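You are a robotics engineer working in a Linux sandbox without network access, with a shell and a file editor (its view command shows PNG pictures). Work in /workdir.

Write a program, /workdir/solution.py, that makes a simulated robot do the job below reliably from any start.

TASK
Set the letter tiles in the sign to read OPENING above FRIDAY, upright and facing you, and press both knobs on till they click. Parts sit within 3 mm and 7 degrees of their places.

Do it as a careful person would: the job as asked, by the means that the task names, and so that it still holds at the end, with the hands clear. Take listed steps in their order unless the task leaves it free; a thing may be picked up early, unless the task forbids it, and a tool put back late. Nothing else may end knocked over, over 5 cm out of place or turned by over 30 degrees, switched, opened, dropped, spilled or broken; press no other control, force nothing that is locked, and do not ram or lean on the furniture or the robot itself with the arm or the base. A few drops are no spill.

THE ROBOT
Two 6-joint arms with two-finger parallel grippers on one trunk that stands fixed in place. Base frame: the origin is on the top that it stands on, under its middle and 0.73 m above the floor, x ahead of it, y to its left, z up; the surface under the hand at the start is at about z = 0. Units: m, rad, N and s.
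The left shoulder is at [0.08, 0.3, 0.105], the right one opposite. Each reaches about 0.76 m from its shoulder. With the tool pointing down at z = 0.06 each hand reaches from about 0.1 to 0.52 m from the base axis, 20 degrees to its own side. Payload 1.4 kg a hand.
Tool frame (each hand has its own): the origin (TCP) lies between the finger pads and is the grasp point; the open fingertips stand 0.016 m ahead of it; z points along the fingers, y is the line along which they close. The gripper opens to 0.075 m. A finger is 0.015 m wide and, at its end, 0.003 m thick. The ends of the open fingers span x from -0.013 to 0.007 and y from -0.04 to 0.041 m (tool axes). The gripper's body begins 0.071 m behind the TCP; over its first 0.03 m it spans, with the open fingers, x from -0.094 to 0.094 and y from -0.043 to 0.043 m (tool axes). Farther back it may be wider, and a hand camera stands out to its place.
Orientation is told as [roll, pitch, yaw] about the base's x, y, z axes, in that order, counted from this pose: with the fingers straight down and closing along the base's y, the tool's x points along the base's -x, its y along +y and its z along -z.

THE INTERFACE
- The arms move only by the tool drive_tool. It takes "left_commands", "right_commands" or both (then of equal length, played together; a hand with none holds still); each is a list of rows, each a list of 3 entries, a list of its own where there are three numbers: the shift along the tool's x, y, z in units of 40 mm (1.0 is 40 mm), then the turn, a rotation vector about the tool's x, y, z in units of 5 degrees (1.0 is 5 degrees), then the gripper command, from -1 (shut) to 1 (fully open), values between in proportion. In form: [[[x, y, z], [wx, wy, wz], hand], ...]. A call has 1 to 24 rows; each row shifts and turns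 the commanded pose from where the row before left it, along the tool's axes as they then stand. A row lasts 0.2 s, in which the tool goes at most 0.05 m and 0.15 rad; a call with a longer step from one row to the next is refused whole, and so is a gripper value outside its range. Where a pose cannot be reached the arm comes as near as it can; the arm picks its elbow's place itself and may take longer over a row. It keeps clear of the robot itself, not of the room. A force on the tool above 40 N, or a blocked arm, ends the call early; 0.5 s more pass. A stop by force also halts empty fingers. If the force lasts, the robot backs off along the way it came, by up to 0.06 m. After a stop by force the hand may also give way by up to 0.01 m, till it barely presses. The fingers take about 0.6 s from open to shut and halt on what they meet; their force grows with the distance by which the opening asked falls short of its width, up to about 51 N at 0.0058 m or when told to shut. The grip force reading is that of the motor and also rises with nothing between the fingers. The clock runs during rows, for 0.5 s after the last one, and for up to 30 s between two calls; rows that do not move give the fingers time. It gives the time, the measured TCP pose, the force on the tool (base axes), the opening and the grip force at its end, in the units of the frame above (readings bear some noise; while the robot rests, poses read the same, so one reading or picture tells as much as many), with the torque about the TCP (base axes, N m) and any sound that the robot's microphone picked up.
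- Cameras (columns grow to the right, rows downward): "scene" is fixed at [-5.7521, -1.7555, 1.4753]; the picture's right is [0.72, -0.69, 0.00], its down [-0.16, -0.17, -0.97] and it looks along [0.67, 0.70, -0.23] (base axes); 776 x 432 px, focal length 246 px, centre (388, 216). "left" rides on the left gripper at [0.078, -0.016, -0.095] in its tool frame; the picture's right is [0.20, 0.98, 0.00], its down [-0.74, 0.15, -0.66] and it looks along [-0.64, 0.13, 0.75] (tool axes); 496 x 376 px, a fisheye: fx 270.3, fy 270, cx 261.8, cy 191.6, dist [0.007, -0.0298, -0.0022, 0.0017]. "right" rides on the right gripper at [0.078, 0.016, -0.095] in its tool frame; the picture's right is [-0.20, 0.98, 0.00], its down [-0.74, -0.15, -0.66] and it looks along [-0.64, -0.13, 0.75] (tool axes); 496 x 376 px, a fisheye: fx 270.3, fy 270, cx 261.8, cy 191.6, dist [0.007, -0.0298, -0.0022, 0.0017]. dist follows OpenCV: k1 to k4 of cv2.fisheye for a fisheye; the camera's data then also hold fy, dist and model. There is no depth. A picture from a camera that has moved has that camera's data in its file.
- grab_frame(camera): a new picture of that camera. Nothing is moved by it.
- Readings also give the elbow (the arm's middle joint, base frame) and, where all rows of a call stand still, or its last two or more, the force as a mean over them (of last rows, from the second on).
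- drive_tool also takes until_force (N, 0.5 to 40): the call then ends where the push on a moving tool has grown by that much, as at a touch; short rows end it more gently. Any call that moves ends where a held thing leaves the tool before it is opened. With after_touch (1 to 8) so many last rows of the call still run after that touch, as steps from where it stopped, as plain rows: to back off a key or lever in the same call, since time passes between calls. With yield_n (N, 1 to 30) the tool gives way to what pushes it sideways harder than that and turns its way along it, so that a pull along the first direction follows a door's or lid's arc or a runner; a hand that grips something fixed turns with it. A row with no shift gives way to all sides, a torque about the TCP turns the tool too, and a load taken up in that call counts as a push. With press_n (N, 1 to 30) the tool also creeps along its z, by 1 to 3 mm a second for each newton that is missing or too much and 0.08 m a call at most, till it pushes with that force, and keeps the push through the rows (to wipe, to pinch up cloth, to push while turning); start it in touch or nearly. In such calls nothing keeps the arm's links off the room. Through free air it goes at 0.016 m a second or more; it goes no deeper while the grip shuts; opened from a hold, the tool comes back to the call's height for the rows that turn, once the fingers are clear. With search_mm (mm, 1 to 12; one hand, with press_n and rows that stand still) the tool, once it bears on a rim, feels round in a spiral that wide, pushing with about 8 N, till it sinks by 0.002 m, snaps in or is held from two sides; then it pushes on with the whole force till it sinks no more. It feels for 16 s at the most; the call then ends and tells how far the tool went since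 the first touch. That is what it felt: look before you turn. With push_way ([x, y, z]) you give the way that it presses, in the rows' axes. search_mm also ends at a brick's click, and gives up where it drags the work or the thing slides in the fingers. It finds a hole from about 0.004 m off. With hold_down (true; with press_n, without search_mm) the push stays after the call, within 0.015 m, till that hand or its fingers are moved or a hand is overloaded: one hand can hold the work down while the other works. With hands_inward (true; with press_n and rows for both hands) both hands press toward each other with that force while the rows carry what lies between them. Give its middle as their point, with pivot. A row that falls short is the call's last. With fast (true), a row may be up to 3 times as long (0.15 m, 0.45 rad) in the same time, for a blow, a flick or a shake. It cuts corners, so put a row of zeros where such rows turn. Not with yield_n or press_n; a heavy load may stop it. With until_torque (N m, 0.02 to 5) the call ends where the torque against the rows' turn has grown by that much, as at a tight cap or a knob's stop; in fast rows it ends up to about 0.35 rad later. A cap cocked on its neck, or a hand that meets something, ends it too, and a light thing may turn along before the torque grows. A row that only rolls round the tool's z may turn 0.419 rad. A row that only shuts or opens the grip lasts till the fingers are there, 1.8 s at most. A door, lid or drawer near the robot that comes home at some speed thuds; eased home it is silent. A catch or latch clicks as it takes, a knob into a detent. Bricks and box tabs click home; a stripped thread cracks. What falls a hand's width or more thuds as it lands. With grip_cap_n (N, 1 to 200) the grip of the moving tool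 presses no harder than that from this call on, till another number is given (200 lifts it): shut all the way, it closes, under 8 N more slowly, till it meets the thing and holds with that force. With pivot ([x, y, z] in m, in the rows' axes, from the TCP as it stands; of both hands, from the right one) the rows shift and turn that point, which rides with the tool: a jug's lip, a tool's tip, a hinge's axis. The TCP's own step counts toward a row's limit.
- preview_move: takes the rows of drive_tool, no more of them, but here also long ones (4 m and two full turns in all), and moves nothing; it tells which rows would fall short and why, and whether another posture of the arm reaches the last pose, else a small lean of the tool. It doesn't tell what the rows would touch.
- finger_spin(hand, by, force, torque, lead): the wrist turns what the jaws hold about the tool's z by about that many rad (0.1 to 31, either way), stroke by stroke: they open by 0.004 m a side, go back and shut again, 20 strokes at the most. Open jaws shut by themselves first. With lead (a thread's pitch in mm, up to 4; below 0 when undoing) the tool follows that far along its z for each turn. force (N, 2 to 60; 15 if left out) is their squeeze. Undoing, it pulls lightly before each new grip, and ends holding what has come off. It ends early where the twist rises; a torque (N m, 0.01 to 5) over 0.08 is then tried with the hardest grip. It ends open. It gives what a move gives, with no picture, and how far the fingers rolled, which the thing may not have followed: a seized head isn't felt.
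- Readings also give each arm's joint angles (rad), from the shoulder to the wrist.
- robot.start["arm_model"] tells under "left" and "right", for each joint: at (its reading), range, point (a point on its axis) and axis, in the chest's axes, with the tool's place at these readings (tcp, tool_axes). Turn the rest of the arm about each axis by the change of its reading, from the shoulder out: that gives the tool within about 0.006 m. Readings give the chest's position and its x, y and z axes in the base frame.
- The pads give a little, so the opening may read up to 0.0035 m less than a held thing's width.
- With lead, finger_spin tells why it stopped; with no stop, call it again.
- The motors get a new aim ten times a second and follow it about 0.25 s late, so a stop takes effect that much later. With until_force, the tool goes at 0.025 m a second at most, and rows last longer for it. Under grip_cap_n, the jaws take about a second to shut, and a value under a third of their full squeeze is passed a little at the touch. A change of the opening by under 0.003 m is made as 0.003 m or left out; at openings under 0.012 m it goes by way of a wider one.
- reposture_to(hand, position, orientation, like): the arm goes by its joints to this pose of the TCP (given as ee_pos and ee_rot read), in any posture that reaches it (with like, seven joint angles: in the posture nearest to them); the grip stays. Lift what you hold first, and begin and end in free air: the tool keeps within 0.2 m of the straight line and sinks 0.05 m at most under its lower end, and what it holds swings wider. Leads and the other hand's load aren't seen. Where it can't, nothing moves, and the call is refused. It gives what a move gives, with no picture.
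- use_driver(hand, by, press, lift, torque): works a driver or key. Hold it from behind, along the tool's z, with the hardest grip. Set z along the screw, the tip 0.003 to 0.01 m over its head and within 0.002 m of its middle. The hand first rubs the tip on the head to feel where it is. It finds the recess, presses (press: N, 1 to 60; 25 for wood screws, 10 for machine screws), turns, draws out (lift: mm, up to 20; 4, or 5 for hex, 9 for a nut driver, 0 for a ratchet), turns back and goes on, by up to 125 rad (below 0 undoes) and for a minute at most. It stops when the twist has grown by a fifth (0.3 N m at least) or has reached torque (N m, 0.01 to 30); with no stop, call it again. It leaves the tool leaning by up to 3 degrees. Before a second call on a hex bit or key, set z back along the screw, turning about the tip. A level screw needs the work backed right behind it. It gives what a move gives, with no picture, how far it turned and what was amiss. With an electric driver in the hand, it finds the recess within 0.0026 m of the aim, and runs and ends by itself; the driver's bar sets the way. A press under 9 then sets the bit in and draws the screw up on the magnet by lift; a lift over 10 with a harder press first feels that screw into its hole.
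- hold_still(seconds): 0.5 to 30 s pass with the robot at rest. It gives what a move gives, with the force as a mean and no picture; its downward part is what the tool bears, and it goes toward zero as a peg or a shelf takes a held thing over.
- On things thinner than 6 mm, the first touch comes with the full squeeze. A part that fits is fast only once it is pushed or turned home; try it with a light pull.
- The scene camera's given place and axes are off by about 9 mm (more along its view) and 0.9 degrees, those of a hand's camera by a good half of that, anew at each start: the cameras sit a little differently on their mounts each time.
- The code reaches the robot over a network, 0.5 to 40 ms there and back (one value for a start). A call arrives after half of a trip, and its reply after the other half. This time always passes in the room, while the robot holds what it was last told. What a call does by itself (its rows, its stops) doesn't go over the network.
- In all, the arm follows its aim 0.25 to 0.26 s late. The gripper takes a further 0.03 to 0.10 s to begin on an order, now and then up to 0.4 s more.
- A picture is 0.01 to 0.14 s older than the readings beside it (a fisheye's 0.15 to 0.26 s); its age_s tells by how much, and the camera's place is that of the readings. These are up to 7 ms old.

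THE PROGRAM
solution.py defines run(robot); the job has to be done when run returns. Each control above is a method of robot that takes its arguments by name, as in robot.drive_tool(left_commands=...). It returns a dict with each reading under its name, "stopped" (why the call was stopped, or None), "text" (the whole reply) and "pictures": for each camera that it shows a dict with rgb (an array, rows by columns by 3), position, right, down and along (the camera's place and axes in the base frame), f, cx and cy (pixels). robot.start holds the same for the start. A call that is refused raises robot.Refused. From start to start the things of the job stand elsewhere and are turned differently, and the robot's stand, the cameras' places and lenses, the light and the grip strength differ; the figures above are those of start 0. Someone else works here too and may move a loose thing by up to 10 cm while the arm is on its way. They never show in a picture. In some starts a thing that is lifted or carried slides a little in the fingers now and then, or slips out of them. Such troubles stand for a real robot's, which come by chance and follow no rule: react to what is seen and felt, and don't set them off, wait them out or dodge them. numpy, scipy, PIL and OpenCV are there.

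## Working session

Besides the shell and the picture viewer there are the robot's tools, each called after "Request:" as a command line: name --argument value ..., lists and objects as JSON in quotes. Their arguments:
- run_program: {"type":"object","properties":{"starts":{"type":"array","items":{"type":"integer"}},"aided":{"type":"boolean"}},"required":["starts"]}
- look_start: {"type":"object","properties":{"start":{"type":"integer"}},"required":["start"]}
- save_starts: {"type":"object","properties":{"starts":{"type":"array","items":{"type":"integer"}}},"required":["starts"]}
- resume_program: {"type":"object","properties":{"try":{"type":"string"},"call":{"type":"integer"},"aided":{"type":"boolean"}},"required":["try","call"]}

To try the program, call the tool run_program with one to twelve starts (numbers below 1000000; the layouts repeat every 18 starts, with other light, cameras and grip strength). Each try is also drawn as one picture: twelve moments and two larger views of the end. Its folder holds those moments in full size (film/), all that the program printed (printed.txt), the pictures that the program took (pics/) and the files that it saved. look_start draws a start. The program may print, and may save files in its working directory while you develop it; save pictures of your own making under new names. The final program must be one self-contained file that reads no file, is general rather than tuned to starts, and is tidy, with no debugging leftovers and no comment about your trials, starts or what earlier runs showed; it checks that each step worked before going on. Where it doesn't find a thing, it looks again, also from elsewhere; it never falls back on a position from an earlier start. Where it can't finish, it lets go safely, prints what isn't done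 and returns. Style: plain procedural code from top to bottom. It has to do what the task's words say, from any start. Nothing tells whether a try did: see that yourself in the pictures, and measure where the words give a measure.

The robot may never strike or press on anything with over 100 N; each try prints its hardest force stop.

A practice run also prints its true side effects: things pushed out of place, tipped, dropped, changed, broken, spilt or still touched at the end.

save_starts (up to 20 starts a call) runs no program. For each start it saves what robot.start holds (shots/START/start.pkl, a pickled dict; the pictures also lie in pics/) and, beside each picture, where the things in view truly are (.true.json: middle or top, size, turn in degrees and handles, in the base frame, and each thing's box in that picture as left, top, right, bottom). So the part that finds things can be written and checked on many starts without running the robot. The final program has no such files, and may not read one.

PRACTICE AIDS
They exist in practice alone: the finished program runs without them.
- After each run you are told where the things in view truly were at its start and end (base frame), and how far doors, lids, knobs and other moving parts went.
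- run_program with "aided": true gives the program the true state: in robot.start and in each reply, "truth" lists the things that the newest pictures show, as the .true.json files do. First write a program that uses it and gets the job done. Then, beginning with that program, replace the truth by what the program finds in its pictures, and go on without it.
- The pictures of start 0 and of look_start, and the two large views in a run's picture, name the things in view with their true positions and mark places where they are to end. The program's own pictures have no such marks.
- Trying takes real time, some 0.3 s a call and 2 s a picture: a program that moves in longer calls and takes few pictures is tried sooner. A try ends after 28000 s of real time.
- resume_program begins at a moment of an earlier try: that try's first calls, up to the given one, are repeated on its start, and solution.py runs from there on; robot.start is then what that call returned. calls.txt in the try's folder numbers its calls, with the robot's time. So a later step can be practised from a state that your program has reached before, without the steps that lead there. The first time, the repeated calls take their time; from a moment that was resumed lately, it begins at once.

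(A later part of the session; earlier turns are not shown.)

```bash
cd /workdir; cat src/p7s_survey.py src/p7t_loose.py src/p8_plan.py
```

```text
# ---------------------------------------------------------------- the survey

def arc(first, last):
    return [(13.5 * math.cos(a * DEG), 36 + 15 * math.sin(a * DEG)) for a in range(first, last + 1, 15)]


# The letters as strokes, in millimetres from the middle of a tile's bottom.
STROKES = {
    "A": [[(-13, 21), (0, 51), (13, 21)], [(-8, 30), (8, 30)]],
    "D": [[(-11, 21.5), (-11, 50.5), (1, 50.5), (9, 46), (12, 36), (9, 26), (1, 21.5), (-11, 21.5)]],
    "E": [[(10, 50.5), (-10, 50.5), (-10, 21.5), (11, 21.5)], [(-10, 36), (9, 36)]],
    "F": [[(10, 50.5), (-9, 50.5), (-9, 21)], [(-9, 35), (9, 35)]],
    "G": [arc(45, 315) + [(12, 26), (12, 34), (4, 34)]],
    "I": [[(0, 21), (0, 51)]],
    "N": [[(-11, 21), (-11, 51), (11, 21), (11, 51)]],
    "O": [arc(0, 360)],
    "P": [[(-10, 21), (-10, 50.5), (4, 50.5), (10, 47), (11, 42), (10, 37), (4, 33.5), (-10, 33.5)]],
    "R": [[(-11, 21), (-11, 50.5), (4, 50.5), (10, 47), (10, 39), (4, 35), (-11, 35)], [(3, 35), (12, 21)]],
    "S": [[(10, 45), (6, 50), (-4, 51), (-9, 47), (-9, 41), (-3, 37.5), (5, 35), (11, 31), (10, 24), (3, 21), (-6, 22), (-11, 27)]],
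    "Y": [[(-12, 51), (0, 35), (12, 51)], [(0, 35), (0, 21)]],
}
LETTERS = sorted(STROKES)
FACE_POINTS = np.array([(-4.5, y, z) for y in (-16, 16) for z in (20, 52)]) * MM


def glyph(letter):
    canvas = np.zeros((42 * 8, 38 * 8), np.uint8)
    lines = [np.int32([((x + 19) * 8, (57 - z) * 8) for x, z in stroke]) for stroke in STROKES[letter]]
    cv2.polylines(canvas, lines, False, 255, 50)
    return cv2.GaussianBlur(cv2.resize(canvas, (38, 42), interpolation=cv2.INTER_AREA).astype(np.float32), (0, 0), 1)


GLYPHS = [glyph(letter) for letter in LETTERS]


def read_face(pic, M):
    """How much the face of a tile at pose M in the camera looks like each letter."""
    y, z = np.meshgrid(np.arange(21.5, -22, -1), np.arange(60.5, 11, -1))
    face = sample(pic.colour[..., 2].copy(), project(carry(M, np.stack([np.full(y.shape, -4.5), y, z], -1) * MM)))
    ink = cv2.dilate(cv2.GaussianBlur(face, (0, 0), 1), np.ones((1, 15))) - face
    return np.array([cv2.matchTemplate(ink, shape, cv2.TM_CCOEFF_NORMED).max() for shape in GLYPHS])


def read_tiles(hand):
    """Look at the tiles of a holder from the front, till each has been seen well."""
    tiles = [part for part in W.parts if part.where == "seated" and part.seat.fixture == hand]
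    normal = -fixture_pose(hand)[:3, 0]
    known = np.zeros(len(tiles))
    for _ in range(4):
        points = np.concatenate([carry(seat_pose(tile.seat), FACE_POINTS) for tile in tiles])
        viewer, q, _ = best_view(points, normal, np.repeat(np.where(known > 0.6, 1, known), 4))
        if viewer is None or known.min() > 0.6:
            break
        pic = look_from(viewer, q)
        quality = view_quality(viewer, tool_now(viewer), points, normal, world_things(0.075)).reshape(-1, 4).min(1)
        for k, tile in enumerate(tiles):
            if quality[k] > 0.15:
                sight_seated(pic, tile)
                scores = read_face(pic, inv(pic.camera) @ pose_of(tile))
                tile.votes = tile.votes + scores * quality[k] ** 2
                tile.views += quality[k] ** 2
                known[k] = max(known[k], quality[k] * (scores.max() > 0.65))


def give_letters():
    """Decide which tile shows which letter; one that the words don't need stays where it is."""
    tiles = [part for part in W.parts if part.shape is TILE]
    needed = "".join(WORDS)
    scores = np.array([tile.votes / (tile.views + 1e-6) for tile in tiles])
    merit = (2 * scores - scores.max(1, keepdims=True))[:, [LETTERS.index(letter) for letter in needed]]
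    for i, j in zip(*linear_sum_assignment(-merit)):
        if scores[i, LETTERS.index(needed[j])] > 0.4:
            tiles[i].letter, tiles[i].name = needed[j], "tile " + needed[j]


def sweep(radius, height, pitch, swings, opening):
    """Swing both arms over the table side by side, and take a picture with each at every stop."""
    pics = []
    for swing in np.array(swings) * DEG:
        commands = {}
        for hand in SIDE:
            W.grip[hand] = opening
            q = inverse(hand, tool_pose(foot(hand) + rz(swing) @ (radius, 0, height), swing, pitch * DEG))
            commands[hand] = commands_through(hand, [q], 0.04)
            commands[hand] += commands[hand][-1:]
        play(commands)
        pics += [snap(hand) for hand in SIDE]
    return pics


def rise_from_start():
    """The hands begin just above the tiles: go straight up before anything else."""
    commands = {}
    for hand in SIDE:
        T = forward(hand, W.q[hand])
        across = unit(np.cross(UP, T[:3, 3] - foot(hand)))
        poses = column(hand, T, T[:3, 3], across, [0.015, 0.03, 0.045, 0.06], 2 * DEG)
        goals = [joints_for(hand, pose) for pose in poses] or [W.q[hand]]
        commands[hand] = commands_through(hand, goals + [raised(goals[-1])], 0.02)
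    play(commands)
    for hand in SIDE:
        resync(hand)


def survey():
    """Find the sign, the holders and what stands behind them, and learn each arm's errors on the way."""
    pics = []
    for near, far in (((0.17, 0.185, 9), (0.26, 0.215, 16)), ((0.2, 0.24, 20), (0.3, 0.2, 16))):
        pics += sweep(*near, (70, 42, 14, -14, -42, -70), 0.015) + sweep(*far, (-66, -33, 0, 33, 66), 0.075)
        W.palette = {hand: make_palette([pic.image for pic in pics if pic.hand == hand]) for hand in SIDE}
        for pic in pics:
            develop(pic)
        for hand in SIDE:
            calibrate_mount(hand, pics)
        W.found = set()
        reset_filter()
        find_fixture("sign", pics, vote_volume(pics))
        if "sign" in W.found:
            for pic in showing(pics, "sign"):
                age_rest(pic)
                sight_fixture(pic, "sign")
            for hand in SIDE:
                find_fixture(hand, pics, vote_volume([pic for pic in pics if pic.hand == hand]))
        if W.found >= {"sign", "left", "right"}:
            break
    else:
        raise Trouble("the sign or a holder was not found")
    for pic in pics:
        age_rest(pic)
        for name in ("sign", "left", "right"):
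            sight_fixture(pic, name, with_tiles(name))
        pic.camera = camera_pose(pic)
    volume = vote_volume(pics)
    for name in ("drawing", "carton"):
        find_fixture(name, pics, volume)
    W.table = gaussian_filter(np.float32(volume[TABLE, 0] > 0.1), 2)
    return pics


# ---------------------------------------------------------------- loose parts

TABLE_POINTS = np.array([(x, y, 0.0) for x in np.arange(0.125, 0.58, 0.025) for y in np.arange(-0.775, 0.78, 0.025)
                         if 0.11 < math.hypot(x - 0.06, abs(y) - 0.3) < 0.52])


def floor_at(point):
    """The height of the table, or of the sign's base, under a point."""
    local = carry(inv(fixture_pose("sign")), point)
    return 12 * MM * (abs(local[0]) < 0.05 and abs(local[1]) < 0.205)


def resting_poses(shape, point):
    """The ways in which a part may rest on a level surface, with its middle over this point."""
    at = shift(point[0], point[1], floor_at(point))
    turns = [at @ frame(rz(yaw)) for yaw in np.arange(8) * 45 * DEG]
    if shape is KNOB:
        return [T @ frame(ry(84 * DEG), (0.004, 0, BALL_RADIUS)) for T in turns] + [at @ shift(0, 0, COLLAR_END)]
    return [T @ frame(ry(90 * DEG) @ rz(flip), (-TILE_TALL / 2, 0, TILE_THICK / 2)) for T in turns[:4] for flip in (0, math.pi)]


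def colours_of(part):
    return [BRASS] if part.shape is KNOB else [CREAM, INK, BROWN, WOOD]


def strays(pic, part):
    """Places where the picture shows a patch like this part that nothing known explains."""
    known = [thing for thing in scenery(pic, [part, "sign"])]
    known.append(([piece for piece in FIXTURES["sign"] if piece.material == BRASS], inv(pic.camera) @ fixture_pose("sign")))
    areas = (100, 1300) if part.shape is KNOB else (500, 5000)
    mask = np.uint8((pic.chance[..., colours_of(part)].sum(-1) > 0.5) & in_view(PIXELS) & ~mask_of(known, 3))
    _, _, stats, middles = cv2.connectedComponentsWithStats(cv2.morphologyEx(mask, cv2.MORPH_OPEN, np.ones((4, 4))))
    eye, places = pic.camera[:3, 3], []
    for area, way in zip(stats[1:, 4], rays_of(middles[1:]) @ pic.camera[:3, :3].T):
        point = eye - way * (eye[2] - 0.012) / min(way[2], -0.01)
        point = eye + (point - eye) * (1 - floor_at(point) / (eye[2] - 0.012))
        distance = norm(point - eye)
        if distance < 0.5 and areas[0] < area * (distance / FOCAL[0] / MM) ** 2 < areas[1] and norm(TABLE_POINTS - point * (1, 1, 0)).min() < 0.08:
            places.append(point)
    return places


def fit_loose(pic, part, pose, turn, move, reach):
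    """Fit a part that is thought to lie at this pose; turn and move are the doubts about and along the base's axes."""
    axes = np.kron(np.eye(2), pose[:3, :3])
    seen = fit(pic, part.shape, inv(pic.camera) @ pose, axes.T @ spread(np.array(turn), np.array(move)) @ axes,
               scenery(pic, [part]), reach)
    seen.pose = pic.camera @ seen.M
    seen.merit = overlap(pic, part, seen.M) - 0.004 * seen.strain - 0.05 * (pose[2, 2] > 0.7)
    return seen


def overlap(pic, part, M):
    """How well a part at pose M in the camera covers the patch of its colour in the picture, from 0 to 1."""
    pixels = project(carry(M, np.concatenate([piece.points for piece in part.shape])))
    margin = 0.35 * np.ptp(pixels, axis=0).max()
    (left, top), (right, bottom) = np.int32(np.clip([pixels.min(0) - margin, pixels.max(0) + margin], 0, SIZE))
    window = (slice(top, bottom, 1 + int(margin / 20)), slice(left, right, 1 + int(margin / 20)))
    rays, chance = RAYS[window].reshape(-1, 3), pic.chance[window].reshape(-1, 8)
    depth, material, _ = cast(rays, scenery(pic, [part]))
    inside, telling = cast(rays, [(part.shape, M)])[0] < depth, ~np.isin(material, colours_of(part))
    alike = chance[:, colours_of(part)].sum(1)
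    shown = np.maximum(alike, chance[:, [CREAM, WOOD]].sum(1))
    share = np.sum(inside & telling) * window[0].step ** 2 / cv2.contourArea(cv2.convexHull(np.float32(pixels)))
    return shown[inside & telling].sum() / (np.sum(inside & telling) + alike[~inside & telling].sum() + 12) * min(1, share + 0.3) ** 0.5


def sight_loose(pics, part, radius=0.16):
    """Find a part in some pictures, within a radius of where it last was. Tells whether it is there."""
    others = [other.pose[:3, 3] for other in W.parts if other.where == "loose" and other is not part and other.shape is part.shape]
    places = [(norm(point - pic.camera[:3, 3]), pic, point) for pic in pics for point in strays(pic, part)
              if norm(point - part.pose[:3, 3]) < radius and all(norm(point - other) > 0.025 for other in others)]
    trials = [fit_loose(pic, part, pose, (2, 2, 25), (7, 7, 4), 8)
              for _, pic, point in sorted(places, key=lambda place: place[0])[:8] for pose in resting_poses(part.shape, point)]
    best = max(trials, key=lambda seen: seen.merit, default=None)
    note("loose", part.name, len(trials), *([best.merit, best.support, best.good, best.count, best.strain, best.pose[:3, 3] / MM, best.pose[:3, 2]] if best else []))
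    if best is None or best.merit < 0.5:
        return False
    part.pose, part.where = best.pose, "loose"
    return True


def search(part, pics=()):
    """Look over the table till a part is found, first about the place where it last was."""
    points = np.array([point + (floor_at(point) + 0.012) * UP for point in TABLE_POINTS])
    apart, room = norm(points[:, None] - points), obstacles("left", [part])
    chance = 0.02 + np.exp(-(norm(points - part.pose[:3, 3]) / 0.12) ** 2)
    chance *= [gap(room, shift(*point), np.array([(0, 0, 0, 0.008)])) > 0 for point in points]
    known, looks = np.zeros(len(points)), 0
    for _ in range(40):
        if sight_loose(pics, part, math.inf):
            return
        for pic in pics:
            tool = pic.camera @ inv(W.mount[pic.hand])
            known = np.maximum(known, 2.5 * view_quality(pic.hand, tool, points, UP, world_things(pic.opening, [part]))).clip(0, 0.99)
        near = (apart[np.argmax((apart < 0.1) @ (chance * (1 - known)))] < 0.12) & (chance > 0)
        hand, q, quality = best_view(points[near], UP, known[near] ** 2 * 0.9, without=[part])
        worth = hand and looks < 12 and (np.sum(quality - known[near] ** 2 * 0.9) > 0.5)
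        chance[near] *= 0.3 if worth else 0.01
        pics = [look_from(hand, q)] if worth else []
        looks += len(pics)
    raise Trouble(f"{part.name} is not found")


def on_table(points):
    """How sure it is that there is table under each point and around it."""
    cells = np.round((points[:, :2] - (GRID_X[0], GRID_Y[0])) / CELL).astype(int)
    return W.table[cells[:, 0], cells[:, 1]]


# ---------------------------------------------------------------- planning the tiles' ways

PICK_OPENING = 25 * MM
GRIPS = [(way, lean) for way in (1, -1) for lean in (0, 10, 20, 30, 40)]


def make_seats():
    W.seats = [Record(fixture=name, place=np.array(slot) * MM, wall=wall * MM, name=f"{name} {r + 1}.{i + 1}")
               for name, rows, wall in [("sign", SIGN_ROWS, SIGN_WALL)] + [(h, HOLDER_ROWS[h], HOLDER_WALL) for h in SIDE]
               for r, row in enumerate(rows) for i, slot in enumerate(row)]
    for seat, letter in zip(W.seats, "".join(WORDS) + " " * 14):
        seat.letter = letter
    W.posts = [Record(fixture="sign", place=np.array(top) * MM + COLLAR_END * UP, name=f"the {side} post")
               for top, side in zip(POSTS, SIDE)]


def occupant(seat):
    return next((part for part in W.parts if part.where == "seated" and part.seat is seat), None)


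def neighbours(seat):
    return [part for part in W.parts if part.where == "seated" and part.seat.fixture == seat.fixture
            and 0 < norm(part.seat.place - seat.place) < 0.056]


def face_grip(way, lean):
    """The tool in a tile's frame, gripping its faces near the top and heading to its left (1) or right (-1)."""
    depth, lean = 25 * MM, lean * DEG
    aside = depth * (math.tan(lean) - math.tan(43 * DEG - lean)) / 2
    return tool_pose((0, way * aside, TILE_TALL - depth), way * math.pi / 2, lean) @ shift(0, 0, -0.016)


def seat_column(hand, S, grip, heights, slack=2 * DEG):
    return column(hand, S @ grip, S[:3, 3], S[:3, 1], heights, slack)


def tilt_between(A, B):
    return norm(rotvec(A[:3, :3].T @ B[:3, :3]))


def access_cost(hand, seat, grip):
    """How awkward it is to hold a tile in this slot by this grip, with all other slots filled; inf if it can't be."""
    key = (hand, seat.name, grip)
    if key not in W.costs:
        W.costs[key] = math.inf
        S, G = seat_pose(seat), face_grip(*grip)
        poses = seat_column(hand, S, G, [0, seat.wall + 0.008, 0.045, 0.078], 3 * DEG)
        tilts = [tilt_between(S @ G, T) / DEG for T in poses]
        if len(poses) >= 3 and tilts[0] < (1 if seat.fixture == "sign" else 7) and tilts[1] < (3 if seat.fixture == "sign" else 11):
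            tiles = [part for part in W.parts if part.shape is TILE and part.where == "seated"]
            others = [part_block(Record(shape=TILE), seat_pose(other)) for other in W.seats if other is not seat]
            room, balls = obstacles(hand, tiles, others), hand_balls(hand, PICK_OPENING)
            clear = min(arm_gap(room, hand, joints_for(hand, T), balls) for T in poses)
            if clear > 3 * MM:
                slack = spare(joints_for(hand, poses[1])) / DEG
                W.costs[key] = (0.03 * tilts[1] + 0.004 * tilts[-1] + 0.3 * (4 - len(poses)) + 0.02 * max(0, 10 - slack) + 0.05 * max(0, 7 - clear / MM)
                                + 0.00015 * (grip[1] - 12) ** 2)
    return W.costs[key]


def best_hop(source, target):
    """The cheapest way to carry a tile from one slot to another: cost, hand and grip."""
    return min(((1 + access_cost(hand, source, grip) + access_cost(hand, target, grip), hand, grip)
                for hand in SIDE for grip in GRIPS), key=lambda hop: hop[0])


def best_way(source, target, free):
    """The cheapest chain of slots from source to target over free ones: cost and the slots after the source."""
    ways, waiting = [(0.0, [source])], [seat for seat in free if seat is not target] + [target]
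    while True:
        trials = [(cost + hop_cost(way[-1], seat), way + [seat]) for cost, way in ways for seat in waiting]
        cost, way = min(trials, key=lambda trial: trial[0])
        if cost == math.inf or way[-1] is target:
            return cost, way[1:]
        ways.append((cost, way))
        waiting = [seat for seat in waiting if seat is not way[-1]]


def hop_cost(source, target):
    key = (source.name, target.name)
    if key not in W.costs:
        W.costs[key] = best_hop(source, target)[0]
    return W.costs[key]


def is_done(tile):
    return tile.where == "seated" and tile.seat.letter == tile.letter


def pairing(tiles, free):
    """The cheapest way for each tile to a free slot of its letter."""
    targets = [seat for seat in free if seat.fixture == "sign"]
    ways = [[best_way(tile.seat, seat, free) if seat.letter == tile.letter else (math.inf, []) for seat in targets]
            for tile in tiles]
    costs = np.array([[min(cost, 20) for cost, _ in row] for row in ways]).reshape(len(tiles), len(targets))
    return [(costs[i, j], tiles[i], ways[i][j][1]) for i, j in zip(*linear_sum_assignment(costs))]


def next_hop():
    """The tile to carry next and its next slot: the one whose move leaves the cheapest rest."""
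    tiles = [part for part in W.parts if part.shape is TILE and part.letter and part.where == "seated" and not is_done(part)]
    free = [seat for seat in W.seats if not occupant(seat)]
    best = (math.inf, None, None)
    for cost, tile, way in pairing(tiles, free):
        if cost < 20:
            rest = pairing([other for other in tiles if other is not tile], [s for s in free if s is not way[-1]] + [tile.seat])
            urge = 30 * (tile.seat.fixture == "sign") + 0.05 * cost + 0.05 * (way[-1].place[0] > 0)
            urge += best_hop(([tile.seat] + way)[-2], way[-1])[2][0] * way[-1].place[1]
            best = min(best, (cost + sum(trial[0] for trial in rest) - urge, tile, way[0]), key=lambda trial: trial[0])
    return best[1:]
```

```bash
cd /workdir; cat src/p9_tiles.py src/p9k_knobs.py src/pz_run.py; cat dev/exp1.py
```

```text
# ---------------------------------------------------------------- carrying tiles

GRIP_SLACK = np.array([3 * DEG, 3 * DEG, 3 * DEG, 2 * MM, 1 * MM, 1.5 * MM])
SLOT_SLACK = np.array([2.5 * DEG, 2 * DEG, 1.5 * DEG, 0.6 * MM, 0.6 * MM, 1.5 * MM])


def lose(part):
    part.pose = tool_now(part.where) @ part.pose
    part.where = "lost"


def rise_heights(first, last):
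    return np.linspace(first, last, 2 + int(abs(last - first) / 0.018))


def look_at(hand, name):
    pic = look(hand)
    if not sees(pic, name):
        raise Trouble(f"the {name} fixture is not seen where it was")
    return pic


def pick_tile(hand, tile, grip):
    """Take a tile out of its slot by its faces."""
    def grip_poses(heights):
        S = seat_pose(seat) @ shift(carry(tile.pose, (0, 0, 0.05))[0] * 0.5, tile.pose[1, 3], 0)
        poses = seat_column(hand, S, face_grip(*grip), heights)
        if not poses:
            raise Trouble(f"the {hand} arm does not reach {tile.name}")
        return poses

    seat = tile.seat
    park(OTHER[hand])
    W.grip[hand] = PICK_OPENING
    travel(hand, joints_or_trouble(hand, grip_poses(rise_heights(0, 0.045))[-1]))
    seen = sight_seated(look_at(hand, seat.fixture), tile)
    note("pick", hand, tile.name, (inv(grip_poses([0.045])[-1]) @ tool_now(hand))[:3, 3] / MM, seen.good, seen.support, log6(tile.pose)[:3] / DEG)
    follow(hand, grip_poses(rise_heights(0, 0.032))[::-1])
    seen = sight_seated(look_at(hand, seat.fixture), tile)
    for _ in range(3):
        off = (inv(grip_poses([0])[0]) @ tool_now(hand))[:3, 3]
        note("pick", hand, tile.name, off / MM, seen.good, seen.support)
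        if (np.abs(off) < np.array([3.5, 2, 3]) * MM).all():
            break
        nudge(hand, np.eye(4), grip_poses([0])[0], GRIP_SLACK)
    set_grip(hand, SHUT)
    if not 5 * MM < W.opening[hand] < 12 * MM:
        set_grip(hand, PICK_OPENING)
        raise Trouble(f"{tile.name} is not gripped")
    tile.pose = tile.gripped = clamped(inv(tool_now(hand)) @ seat_pose(seat) @ shift(0, tile.pose[1, 3], 0))
    tile.where = hand
    look(hand)
    loosen(seat.fixture)
    follow(hand, seat_column(hand, seat_pose(seat), inv(tile.pose), rise_heights(0.012, 0.08)), rest=0)


def loosen(name):
    """A holder that was touched may have shifted a little."""
    at = FIXTURE_AT[name]
    W.cov[at, at] += np.diag([1 * MM, 1 * MM, 0.4 * DEG]) ** 2 * (0.1 if name == "sign" else 1)


def clamped(pose):
    """A tile's pose in the tool, laid flat between the fingers."""
    normal = pose[:3, 0]
    R = rot(np.cross(normal, (0, math.copysign(1, normal[1]), 0))) @ pose[:3, :3]
    return frame(R, pose[:3, 3] * (1, 0, 1))


def seat_tile(hand, tile, seat):
    """Set the tile in the hand down in a slot, and let go."""
    def poses_at(heights, aside=0.0):
        poses = seat_column(hand, seat_pose(seat) @ shift(0, aside, 0), inv(tile.pose), heights)
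        if not poses:
            raise Trouble(f"the {hand} arm does not reach slot {seat.name}")
        return poses

    def offset():
        return log6(inv(seat_pose(seat)) @ tool_now(hand) @ tile.pose)

    def aim(height, learn=True):
        nudge(hand, tile.pose, poses_at([height])[0] @ tile.pose, SLOT_SLACK, learn)
        note("  aimed", offset()[3:] / MM, offset()[:3] / DEG, W.reply[hand + "_wrist_force"])

    def check():
        pic = look_at(hand, seat.fixture)
        off = offset()
        note("seat", hand, tile.name, seat.name, off[3:] / MM, off[:3] / DEG, pic.held.good, pic.fits[seat.fixture].good, *pic.note)

    beside = [np.sign(seat.place[1] - other.seat.place[1]) for other in neighbours(seat)]
    aside = 2 * MM * sum(beside)
    travel(hand, joints_or_trouble(hand, poses_at(rise_heights(0, 0.078), aside)[-1]))
    check()
    if beside and offset()[5] > TILE_TALL:
        follow(hand, poses_at([0.058, 0.07], aside)[::-1])
        if offset()[5] > TILE_TALL - 2.5 * MM:
            raise Trouble(f"{tile.name} does not pass its neighbours")
    follow(hand, poses_at(rise_heights(seat.wall + 0.005, min(0.06, offset()[5] - 0.012)), aside / 2)[::-1])
    for _ in range(10):
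        check()
        for _ in range(3):
            off = offset()
            if abs(off[3]) + abs(off[2]) * 0.022 < 1.1 * MM and abs(off[4]) < 0.9 * MM and off[5] < seat.wall + 6 * MM:
                break
            aim(seat.wall + 0.003)
        aim(seat.wall - 0.005, False)
        if offset()[5] < seat.wall - 2.5 * MM:
            break
        aim(seat.wall + 0.003, False)
    else:
        raise Trouble(f"{tile.name} does not go into slot {seat.name}")
    for depth in (1, 4, 8):
        aim(-depth * MM, False)
        if offset()[5] < 3 * MM:
            break
    check()
    if offset()[5] > seat.wall - 5 * MM:
        raise Trouble(f"{tile.name} is not down in slot {seat.name}")
    grip = inv(tile.pose)
    tile.where, tile.seat, tile.pose = "seated", seat, np.eye(4)
    set_grip(hand, PICK_OPENING - 2 * MM, 2)
    loosen(seat.fixture)
    follow(hand, seat_column(hand, seat_pose(seat), grip, rise_heights(0.012, 0.045)))
    seen = sight_seated(look(hand), tile, 2)
    note("left", tile.name, log6(tile.pose)[3:] / MM, log6(tile.pose)[:3] / DEG, seen.good)


def set_tiles():
    troubles = 0
    for _ in range(40):
        try:
            if not any(held(hand) for hand in SIDE):
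                tile, seat = next_hop()
                if tile is None:
                    return
                cost, hand, grip = best_hop(tile.seat, seat)
                print(f"{tile.name}: {tile.seat.name} to {seat.name} with the {hand} hand", grip, round(cost, 2))
                pick_tile(hand, tile, grip)
            seat_tile(hand, tile, seat)
            troubles = 0
        except Trouble as trouble:
            print("TROUBLE", trouble)
            troubles += 1
            look(hand)
            withdraw(hand)
            look(hand)
            if tile.where == "lost":
                points = np.array([tile.pose[:3, 3] * (1, 1, 0) + (x, y, 0.01) for x in (-0.05, 0.05) for y in (-0.05, 0.05)])
                look_from(*best_view(points, UP, np.zeros(4), [hand])[:2])
            if troubles > 2:
                if held(hand):
                    return
                tile.where = "lost"


def note(*a):
    pass


# ---------------------------------------------------------------- knobs

PEG = 12 * MM
FINGER_TIPS = np.array([(x, k, 0.0) for x in (-5.5, 5.9) for k in (-1, 1)])


def level_grip(point, height, heading, pitch, lean, opening):
    """The tool's pose for gripping a thing about a point at some height over the table, as deep as the table lets it."""
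    R = rz(heading) @ rx(lean * DEG) @ ry(-pitch * DEG) @ DOWN
    drop = -(FINGER_TIPS * (MM, opening / 2 + 2.6 * MM, 0) + (2 * MM, 0, 0)) @ R[2]
    depth = min(11 * MM, (height - 1 * MM - drop.max()) / -R[2, 2])
    return frame(R, point) @ shift(2 * MM, 0, depth - 16 * MM), depth


def knob_grip(pose, grip):
    """A grip is (quarter turns from the knob's axis, pitch, lean, play): even quarters take the ball, odd ones both ends.

    Gives the tool's pose, the opening, and how far the fingers reach past the knob's middle.
    """
    quarter, pitch, lean, play = grip
    standing = pose[2, 2] > 0.7
    along = pose[:3, 0] if standing else pose[:3, 2]
    by_ends = round(quarter) % 2 and not standing
    opening = 2 * BALL_RADIUS + 12.5 * MM * by_ends + play * MM
    T, depth = level_grip(carry(pose, (0, 0, -6 * MM * by_ends)), BALL_RADIUS + 12 * MM * standing,
                          math.atan2(along[1], along[0]) + quarter * math.pi / 2, pitch, lean, opening)
    return T, opening, depth


def hold_cost(hand, room, T, balls, rise=0.05):
    """How awkward it is to bring the tool down to this pose; inf if it can't be done."""
    if spare(joints_for(hand, T)) < 4 * DEG:
        return math.inf
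    poses = column(hand, T, T[:3, 3], T[:3, 1], [0.004, 0.018, 0.034, rise])
    if len(poses) < 4 or tilt_between(T, poses[1]) > 5 * DEG:
        return math.inf
    joints = [joints_for(hand, pose) for pose in poses]
    clear = min(arm_gap(room, hand, q, balls) + 0.2 * (pose[2, 3] - T[2, 3]) for q, pose in zip(joints, poses))
    return math.inf if clear < -4 * MM else (max(0, 5.5 - clear / MM) ** 2 * 0.08 + 0.03 * max(0, 12 - spare(joints[0]) / DEG)
                                             + 0.01 * tilt_between(T, poses[-1]) / DEG)


def post_hold(hand, post, grip):
    """The best pose for a knob on this post when the tool is at this pose in the knob's frame, and its cost."""
    room, balls = obstacles(hand, [part for part in W.parts if part.where == "loose"]), hand_balls(hand, 0.04)
    trials = []
    for yaw in np.arange(24) * 15 * DEG:
        K = seat_pose(post) @ frame(rz(yaw))
        T = K @ grip
        q = joints_for(hand, T)
        if spare(q) > 5 * DEG and spare(joints_for(hand, shift(0, 0, 0.035) @ T)) > 3 * DEG:
            clear = arm_gap(room, hand, q, balls * (1, 1, 1, 1) * (balls[:, 2:3] < -0.02) + (0, 0, -0.03, 0) * (balls[:, 2:3] >= -0.02))
            cost = 0.1 * max(0, 15 - clear / MM) + 0.03 * max(0, 15 - spare(q) / DEG) + 0.2 * abs(q[5]) + 0.2 * abs(q[4] - math.pi / 2)
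            trials.append((cost if clear > 5 * MM else math.inf, K))
    return min(trials, key=lambda trial: trial[0], default=(math.inf, None))


def knob_picks(knob, pose, grips):
    """The ways to pick up a knob at this pose, the best first, as (cost, hand, grip)."""
    picks, things = [], world_things(0.04, [knob])
    for hand in SIDE:
        room = obstacles(hand, [knob])
        for grip in grips:
            T, opening, depth = knob_grip(pose, grip)
            if depth > 4.5 * MM:
                cost = hold_cost(hand, room, T, hand_balls(hand, opening))
                if cost < math.inf:
                    cost += 0.02 * abs(grip[2]) + 0.05 * (14 - grip[3]) + 0.1 * max(0, 8 - depth / MM)
                    cost += 0.3 * (round(grip[0]) % 2) + abs(grip[0] - round(grip[0])) + knob.failed.count((hand, grip))
                    seen = [view_quality(hand, shift(0, 0, rise) @ T, carry(pose, KNOB_BALLS[:, :3]), UP, things) > 0 for rise in (0.024, 0.06)]
                    picks.append((cost + 2 - 1.5 * seen[0].mean() - 0.5 * seen[1].mean(), hand, grip))
    return sorted(picks, key=lambda pick: pick[0])


def turning_grips(pose):
    """Grips from which a knob can be turned upright over a post."""
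    if pose[2, 2] > 0.7:
        return [(quarter / 3, pitch, 0, 14) for quarter in range(12) for pitch in (0, 20)]
    return [(quarter, pitch, lean, 14) for quarter, pitch in ((0, -36), (2, 34)) for lean in (0, -10, 10)]


def best_mounting(knob, pose, posts):
    """The cheapest way from this pose straight onto one of the posts: cost, hand, grip and post."""
    trials = []
    for cost, hand, grip in knob_picks(knob, pose, turning_grips(pose))[:6]:
        for post in posts:
            key = (hand, post.name, grip, pose[2, 2] > 0.7)
            if key not in W.costs:
                W.costs[key] = post_hold(hand, post, inv(pose) @ knob_grip(pose, grip)[0])[0]
            trials.append((cost + W.costs[key] + 1.0 * (grip[1] > 30), hand, grip, post))
    return min(trials, key=lambda trial: trial[0], default=(math.inf, None, None, None))


def free_spots(part, count=14):
    """Places on the table, well apart, with the most room around them."""
    room, ball = obstacles("left", [part]), np.array([(0, 0, 0.05, 0.0)])
    room = Record(**{name: values[[1, 2] + list(range(8, len(values)))] for name, values in vars(room).items()})
    points = TABLE_POINTS[(on_table(TABLE_POINTS) > 0.8) & (TABLE_POINTS[:, 0] > 0.17) & (np.hypot(TABLE_POINTS[:, 0] - 0.06, np.abs(TABLE_POINTS[:, 1]) - 0.3) < 0.42)]
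    off = np.abs((points[None] - room.middles[:, None]) @ room.axes) - room.halves[:, None]
    clear, spots = norm(off.clip(0, None)).min(0), []
    for k in np.argsort(-clear):
        if clear[k] > 0.035 and all(norm(points[k] - spot) > 0.06 for spot in spots):
            spots.append(points[k])
    return spots[:count]


def best_shift(knob, posts):
    """The cheapest way to lay a knob down elsewhere so that it can go on a post from there: cost, hand, grip, new pose."""
    grips = [(quarter, pitch, lean, play) for quarter in (0, 0.8, 1, 1.2, 2, 2.8, 3, 3.2) for pitch in (0, -18, 18, -36, 36)
             for lean in (0, -10, 10, -20, 20) for play in (14, 7)]
    picks = knob_picks(knob, knob.pose, grips)
    picks = [pick for hand in SIDE for pick in [pick for pick in picks if pick[1] == hand][:5]]
    stances = [pose for spot in free_spots(knob) for pose in resting_poses(KNOB, spot) if (pose[2, 2] > 0.7) == (knob.pose[2, 2] > 0.7)]
    onward = [min(best_mounting(knob, pose, posts)[0], 6 + 10 * min(norm(pose[:3, 3] - seat_pose(post)[:3, 3]) for post in posts))
              for pose in stances]
    best, rooms = (math.inf, None, None, None), {hand: obstacles(hand, [knob]) for hand in SIDE}
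    for k in np.argsort(onward):
        for cost, hand, grip in picks:
            if cost + onward[k] < best[0]:
                T, opening, _ = knob_grip(stances[k], grip)
                cost += onward[k] + hold_cost(hand, rooms[hand], T, hand_balls(hand, opening + 0.004))
                best = min(best, (cost, hand, grip, stances[k]), key=lambda trial: trial[0])
    return best


def pick_knob(hand, knob, grip):
    """Take a loose knob, looking at it again on the way down."""
    def grip_poses(heights):
        T = knob_grip(knob.pose, grip)[0]
        poses = column(hand, T, T[:3, 3], T[:3, 1], heights, 1 * DEG)
        if not poses:
            raise Trouble(f"the {hand} arm does not reach {knob.name}")
        return poses

    def check(radius):
        before = knob.pose
        if not sight_loose([look(hand)], knob):
            if view_quality(hand, tool_now(hand), carry(before, KNOB_BALLS[:, :3]), UP, world_things(opening, [knob])).min() == 0:
                return
            knob.where = "lost"
            raise Trouble(f"{knob.name} is not where it was")
        if knob.pose[2, 2] > 0.7:
            knob.pose[:3, :3] = before[:3, :3] if before[2, 2] > 0.7 else np.eye(3)
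        if norm(knob.pose[:3, 3] - before[:3, 3]) > radius or knob.pose[:3, 2] @ before[:3, 2] < math.cos(15 * DEG):
            raise Trouble(f"{knob.name} lies otherwise than thought")

    park(OTHER[hand])
    W.grip[hand] = opening = knob_grip(knob.pose, grip)[1]
    travel(hand, joints_or_trouble(hand, grip_poses(rise_heights(0, 0.06))[-1]))
    check(0.015)
    follow(hand, grip_poses(rise_heights(0.024, 0.045))[::-1])
    check(0.008)
    slack = np.array([3 * DEG, 3 * DEG, 2 * DEG, 2 * MM, 1 * MM, 1 * MM])
    if abs((inv(grip_poses([0.024])[0]) @ tool_now(hand))[1, 3]) > (grip[3] / 2 - 3) * MM:
        nudge(hand, np.eye(4), grip_poses([0.024])[0], slack)
    follow(hand, grip_poses([0.002, 0.012])[::-1], 0.008)
    for _ in range(3):
        off = log6(inv(grip_poses([0])[0]) @ tool_now(hand))
        note("pick knob", off[:3] / DEG, off[3:] / MM)
        if (np.abs(off) < 1.7 * slack).all():
            break
        nudge(hand, np.eye(4), grip_poses([0])[0], slack, False)
    if off[5] > -6 * MM:
        set_grip(hand, SHUT)
    note("gripped", W.opening[hand] / MM)
    if abs(W.opening[hand] + 1 * MM - opening + grip[3] * MM) > 3.5 * MM:
        set_grip(hand, opening)
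        knob.failed.append((hand, grip))
        raise Trouble(f"{knob.name} is not gripped")
    knob.pose = inv(tool_now(hand)) @ knob.pose
    knob.pose[1, 3] = 0 if abs(knob.pose[1, 2]) < 0.7 else math.copysign(6 * MM, knob.pose[1, 2])
    knob.gripped, knob.where = knob.pose, hand
    T = tool_now(hand)
    follow(hand, column(hand, T, T[:3, 3], T[:3, 1], rise_heights(0.012, 0.06), 0))
    pic = look(hand)
    note("held", log6(inv(knob.gripped) @ knob.pose)[:3] / DEG, knob.pose[:3, 3] / MM, pic.held.good, pic.held.count, *pic.note)


def lay_down(hand, part, pose):
    """Put what the hand holds down on the table at this pose."""
    def poses_at(heights):
        T = pose @ inv(part.pose)
        poses = column(hand, T, T[:3, 3], T[:3, 1], heights, 0)
        if not poses:
            raise Trouble(f"the {hand} arm does not reach the table")
        return poses

    travel(hand, joints_or_trouble(hand, poses_at(rise_heights(0, 0.05))[-1]))
    look(hand)
    follow(hand, poses_at(rise_heights(0.008, 0.035))[::-1])
    for depth in (0.003, 0.008):
        follow(hand, poses_at([-depth]), 0.004)
        height = (tool_now(hand) @ part.pose)[2, 3] - pose[2, 3]
        note("laid", height / MM, W.reply[hand + "_wrist_force"])
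        if height > 4 * MM - depth:
            break
    part.pose, part.where = tool_now(hand) @ part.pose, "loose"
    set_grip(hand, W.opening[hand] + 12 * MM, 3)
    T = tool_now(hand)
    follow(hand, column(hand, T, T[:3, 3], T[:3, 1], rise_heights(0.012, 0.06), 0))
    if not sight_loose([look(hand)], part):
        part.where = "lost"


# ---------------------------------------------------------------- the job

def begin(robot):
    vars(W).clear()
    W.robot, W.q, W.opening, W.mount, W.costs, W.merit = robot, {}, {}, {}, {}, {}
    W.parts, W.found, W.adrift = [], set(), set(SIDE)
    take_reply(robot.start)
    W.command = {hand: W.q[hand].copy() for hand in SIDE}
    W.grip = {hand: 0.075 for hand in SIDE}
    W.friction = {hand: np.array([FRICTION, FRICTION]) for hand in SIDE}
    reset_filter()
    make_seats()


def run(robot):
    begin(robot)
    rise_from_start()
    survey()
    W.parts = [Record(name="spare tile", shape=TILE, where="seated", seat=seat, pose=np.eye(4), letter=None, votes=0, views=0)
               for seat in W.seats if seat.fixture != "sign"]
    for hand in SIDE:
        read_tiles(hand)
    give_letters()
    note("letters", "".join(tile.letter or "-" for tile in W.parts), np.array([(tile.votes / tile.views).max() for tile in W.parts]))
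    set_tiles()
import main
from main import *
def truth(tag):
    main.note('TRUTH',tag,str([(t['centre'],t['yaw'],t['tilt']) for t in W.robot.truth or [] if 'knob' in t['name']]))
def said(tag,hand):
    r=W.reply; main.note(tag,r[hand+'_wrist_force'],'|',r['text'].replace('\n',' / ')[:900])
def raw(hand,rows,**k):
    take_reply(W.robot.drive_tool(**{hand+'_commands':[[[0,0,0],[0,0,0],W.grip[hand]/0.0375-1]]*rows},**k)); W.adrift.add(hand)
def mount(hand,knob,post,variant):
    note=main.note
    cost,K=post_hold(hand,post,inv(knob.pose)); turn=inv(seat_pose(post))@K
    def goal(h): return seat_pose(post)@shift(0,0,h)@turn
    def offset():
        P=tool_now(hand)@knob.pose; P=inv(seat_pose(post))@P
        return np.r_[P[:2,2]/DEG,(carry(P,(0,0,-COLLAR_END))+COLLAR_END*UP)/MM]
    def check(tag):
        pic=main.look(hand); note(tag,offset(),'held',log6(inv(knob.gripped)@knob.pose)[:3]/DEG,knob.pose[:3,3]/MM,pic.held.good,pic.held.support,'sign',pic.fits['sign'].good,pic.fits['sign'].count); truth(tag)
    def aim(h,learn=True):
        tip=shift(0,0,-COLLAR_END)
        nudge(hand,knob.pose@tip,goal(h)@tip,np.array([2*DEG,2*DEG,10*DEG,.6*MM,.6*MM,1.5*MM]),learn); note('  aimed',h/MM,offset(),W.reply[hand+'_wrist_force'])
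    park(OTHER[hand]); travel(hand,joints_or_trouble(hand,goal(0.034)@inv(knob.pose))); check('above')
    follow(hand,[goal(0.018)@inv(knob.pose)]); check('near')
    for _ in range(4):
        if norm(offset()[2:4])<0.9 and offset()[4]<18: break
        aim(0.016)
    check('aligned')
    for h in (0.008,0.002,-0.004):
        aim(h,False)
    check('down')
    if variant=='A':
        for n in (6,12,20,30):
            way=(tool_now(hand)[:3,:3].T@-UP).tolist()
            raw(hand,8,press_n=n,push_way=way,**(dict(search_mm=5) if offset()[4]>10.5 else {})); said(f'press {n}',hand); note(offset())
            check('pressed')
            if 'click' in W.reply['text'].lower(): break
        resync(hand)
    T=tool_now(hand); knob.where,knob.seat,knob.pose='seated',post,np.eye(4)
    set_grip(hand,0.04); main.look(hand); truth('open')
    follow(hand,column(hand,T,T[:3,3],T[:3,1],[0.012,0.03,0.045],0)); main.look(hand); truth('left')
    if variant=='B':
        hand=min(SIDE,key=lambda h:norm(foot(h)-seat_pose(post)[:3,3])); park(OTHER[hand]); W.grip[hand]=0.008
        def press_pose(h):
            p=seat_pose(post)[:3,3]; return tool_pose(p+(0.0113+0.016+h)*UP,math.atan2(*(p-foot(hand))[1::-1]))
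        travel(hand,joints_or_trouble(hand,press_pose(0.03))); main.look(hand)
        follow(hand,[press_pose(0.014)]); main.look(hand)
        for _ in range(2): nudge(hand,np.eye(4),press_pose(0.012),SLOT_SLACK)
        for h in (0.004,-0.002):
            nudge(hand,np.eye(4),press_pose(h),SLOT_SLACK,False); note('tips',(inv(press_pose(0))@tool_now(hand))[:3,3]/MM,W.reply[hand+'_wrist_force'])
        for n in (6,12,20,30):
            raw(hand,8,press_n=n); said(f'press {n}',hand); note('tips',(inv(press_pose(0))@tool_now(hand))[:3,3]/MM); main.look(hand); truth('pressed')
            if 'click' in W.reply['text'].lower(): break
        withdraw(hand); main.look(hand); truth('end')
def job(robot):
    note=main.note
    begin(robot); rise_from_start(); pics=survey()
    W.parts=[Record(name="spare tile",shape=TILE,where="seated",seat=seat,pose=np.eye(4),letter=None) for seat in W.seats if seat.fixture!="sign"]
    knobs=[Record(name=f'knob {k}',shape=KNOB,where='lost',pose=shift(0,0,9),failed=[]) for k in (1,2)]; W.parts+=knobs
    for k in knobs: search(k,pics)
    for knob,variant in zip(knobs,'AB'):
        for _ in range(5):
            try:
                posts=[p for p in W.posts if not occupant(p)]
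                if knob.where=='lost': search(knob)
                cost,hand,grip,post=best_mounting(knob,knob.pose,posts)
                if cost<1:
                    note('MOUNT',knob.name,hand,str(grip),post.name,variant); pick_knob(hand,knob,grip); truth('picked'); mount(hand,knob,post,variant); break
                cost,hand,grip,pose=best_shift(knob,posts); note('SHIFT',knob.name,cost,hand,str(grip),pose[:3,3]/MM)
                pick_knob(hand,knob,grip); truth('picked'); lay_down(hand,knob,pose); truth('laid')
            except Trouble as t:
                note('TROUBLE',t); truth('trouble')
                if held(hand): return
                withdraw(hand)
```

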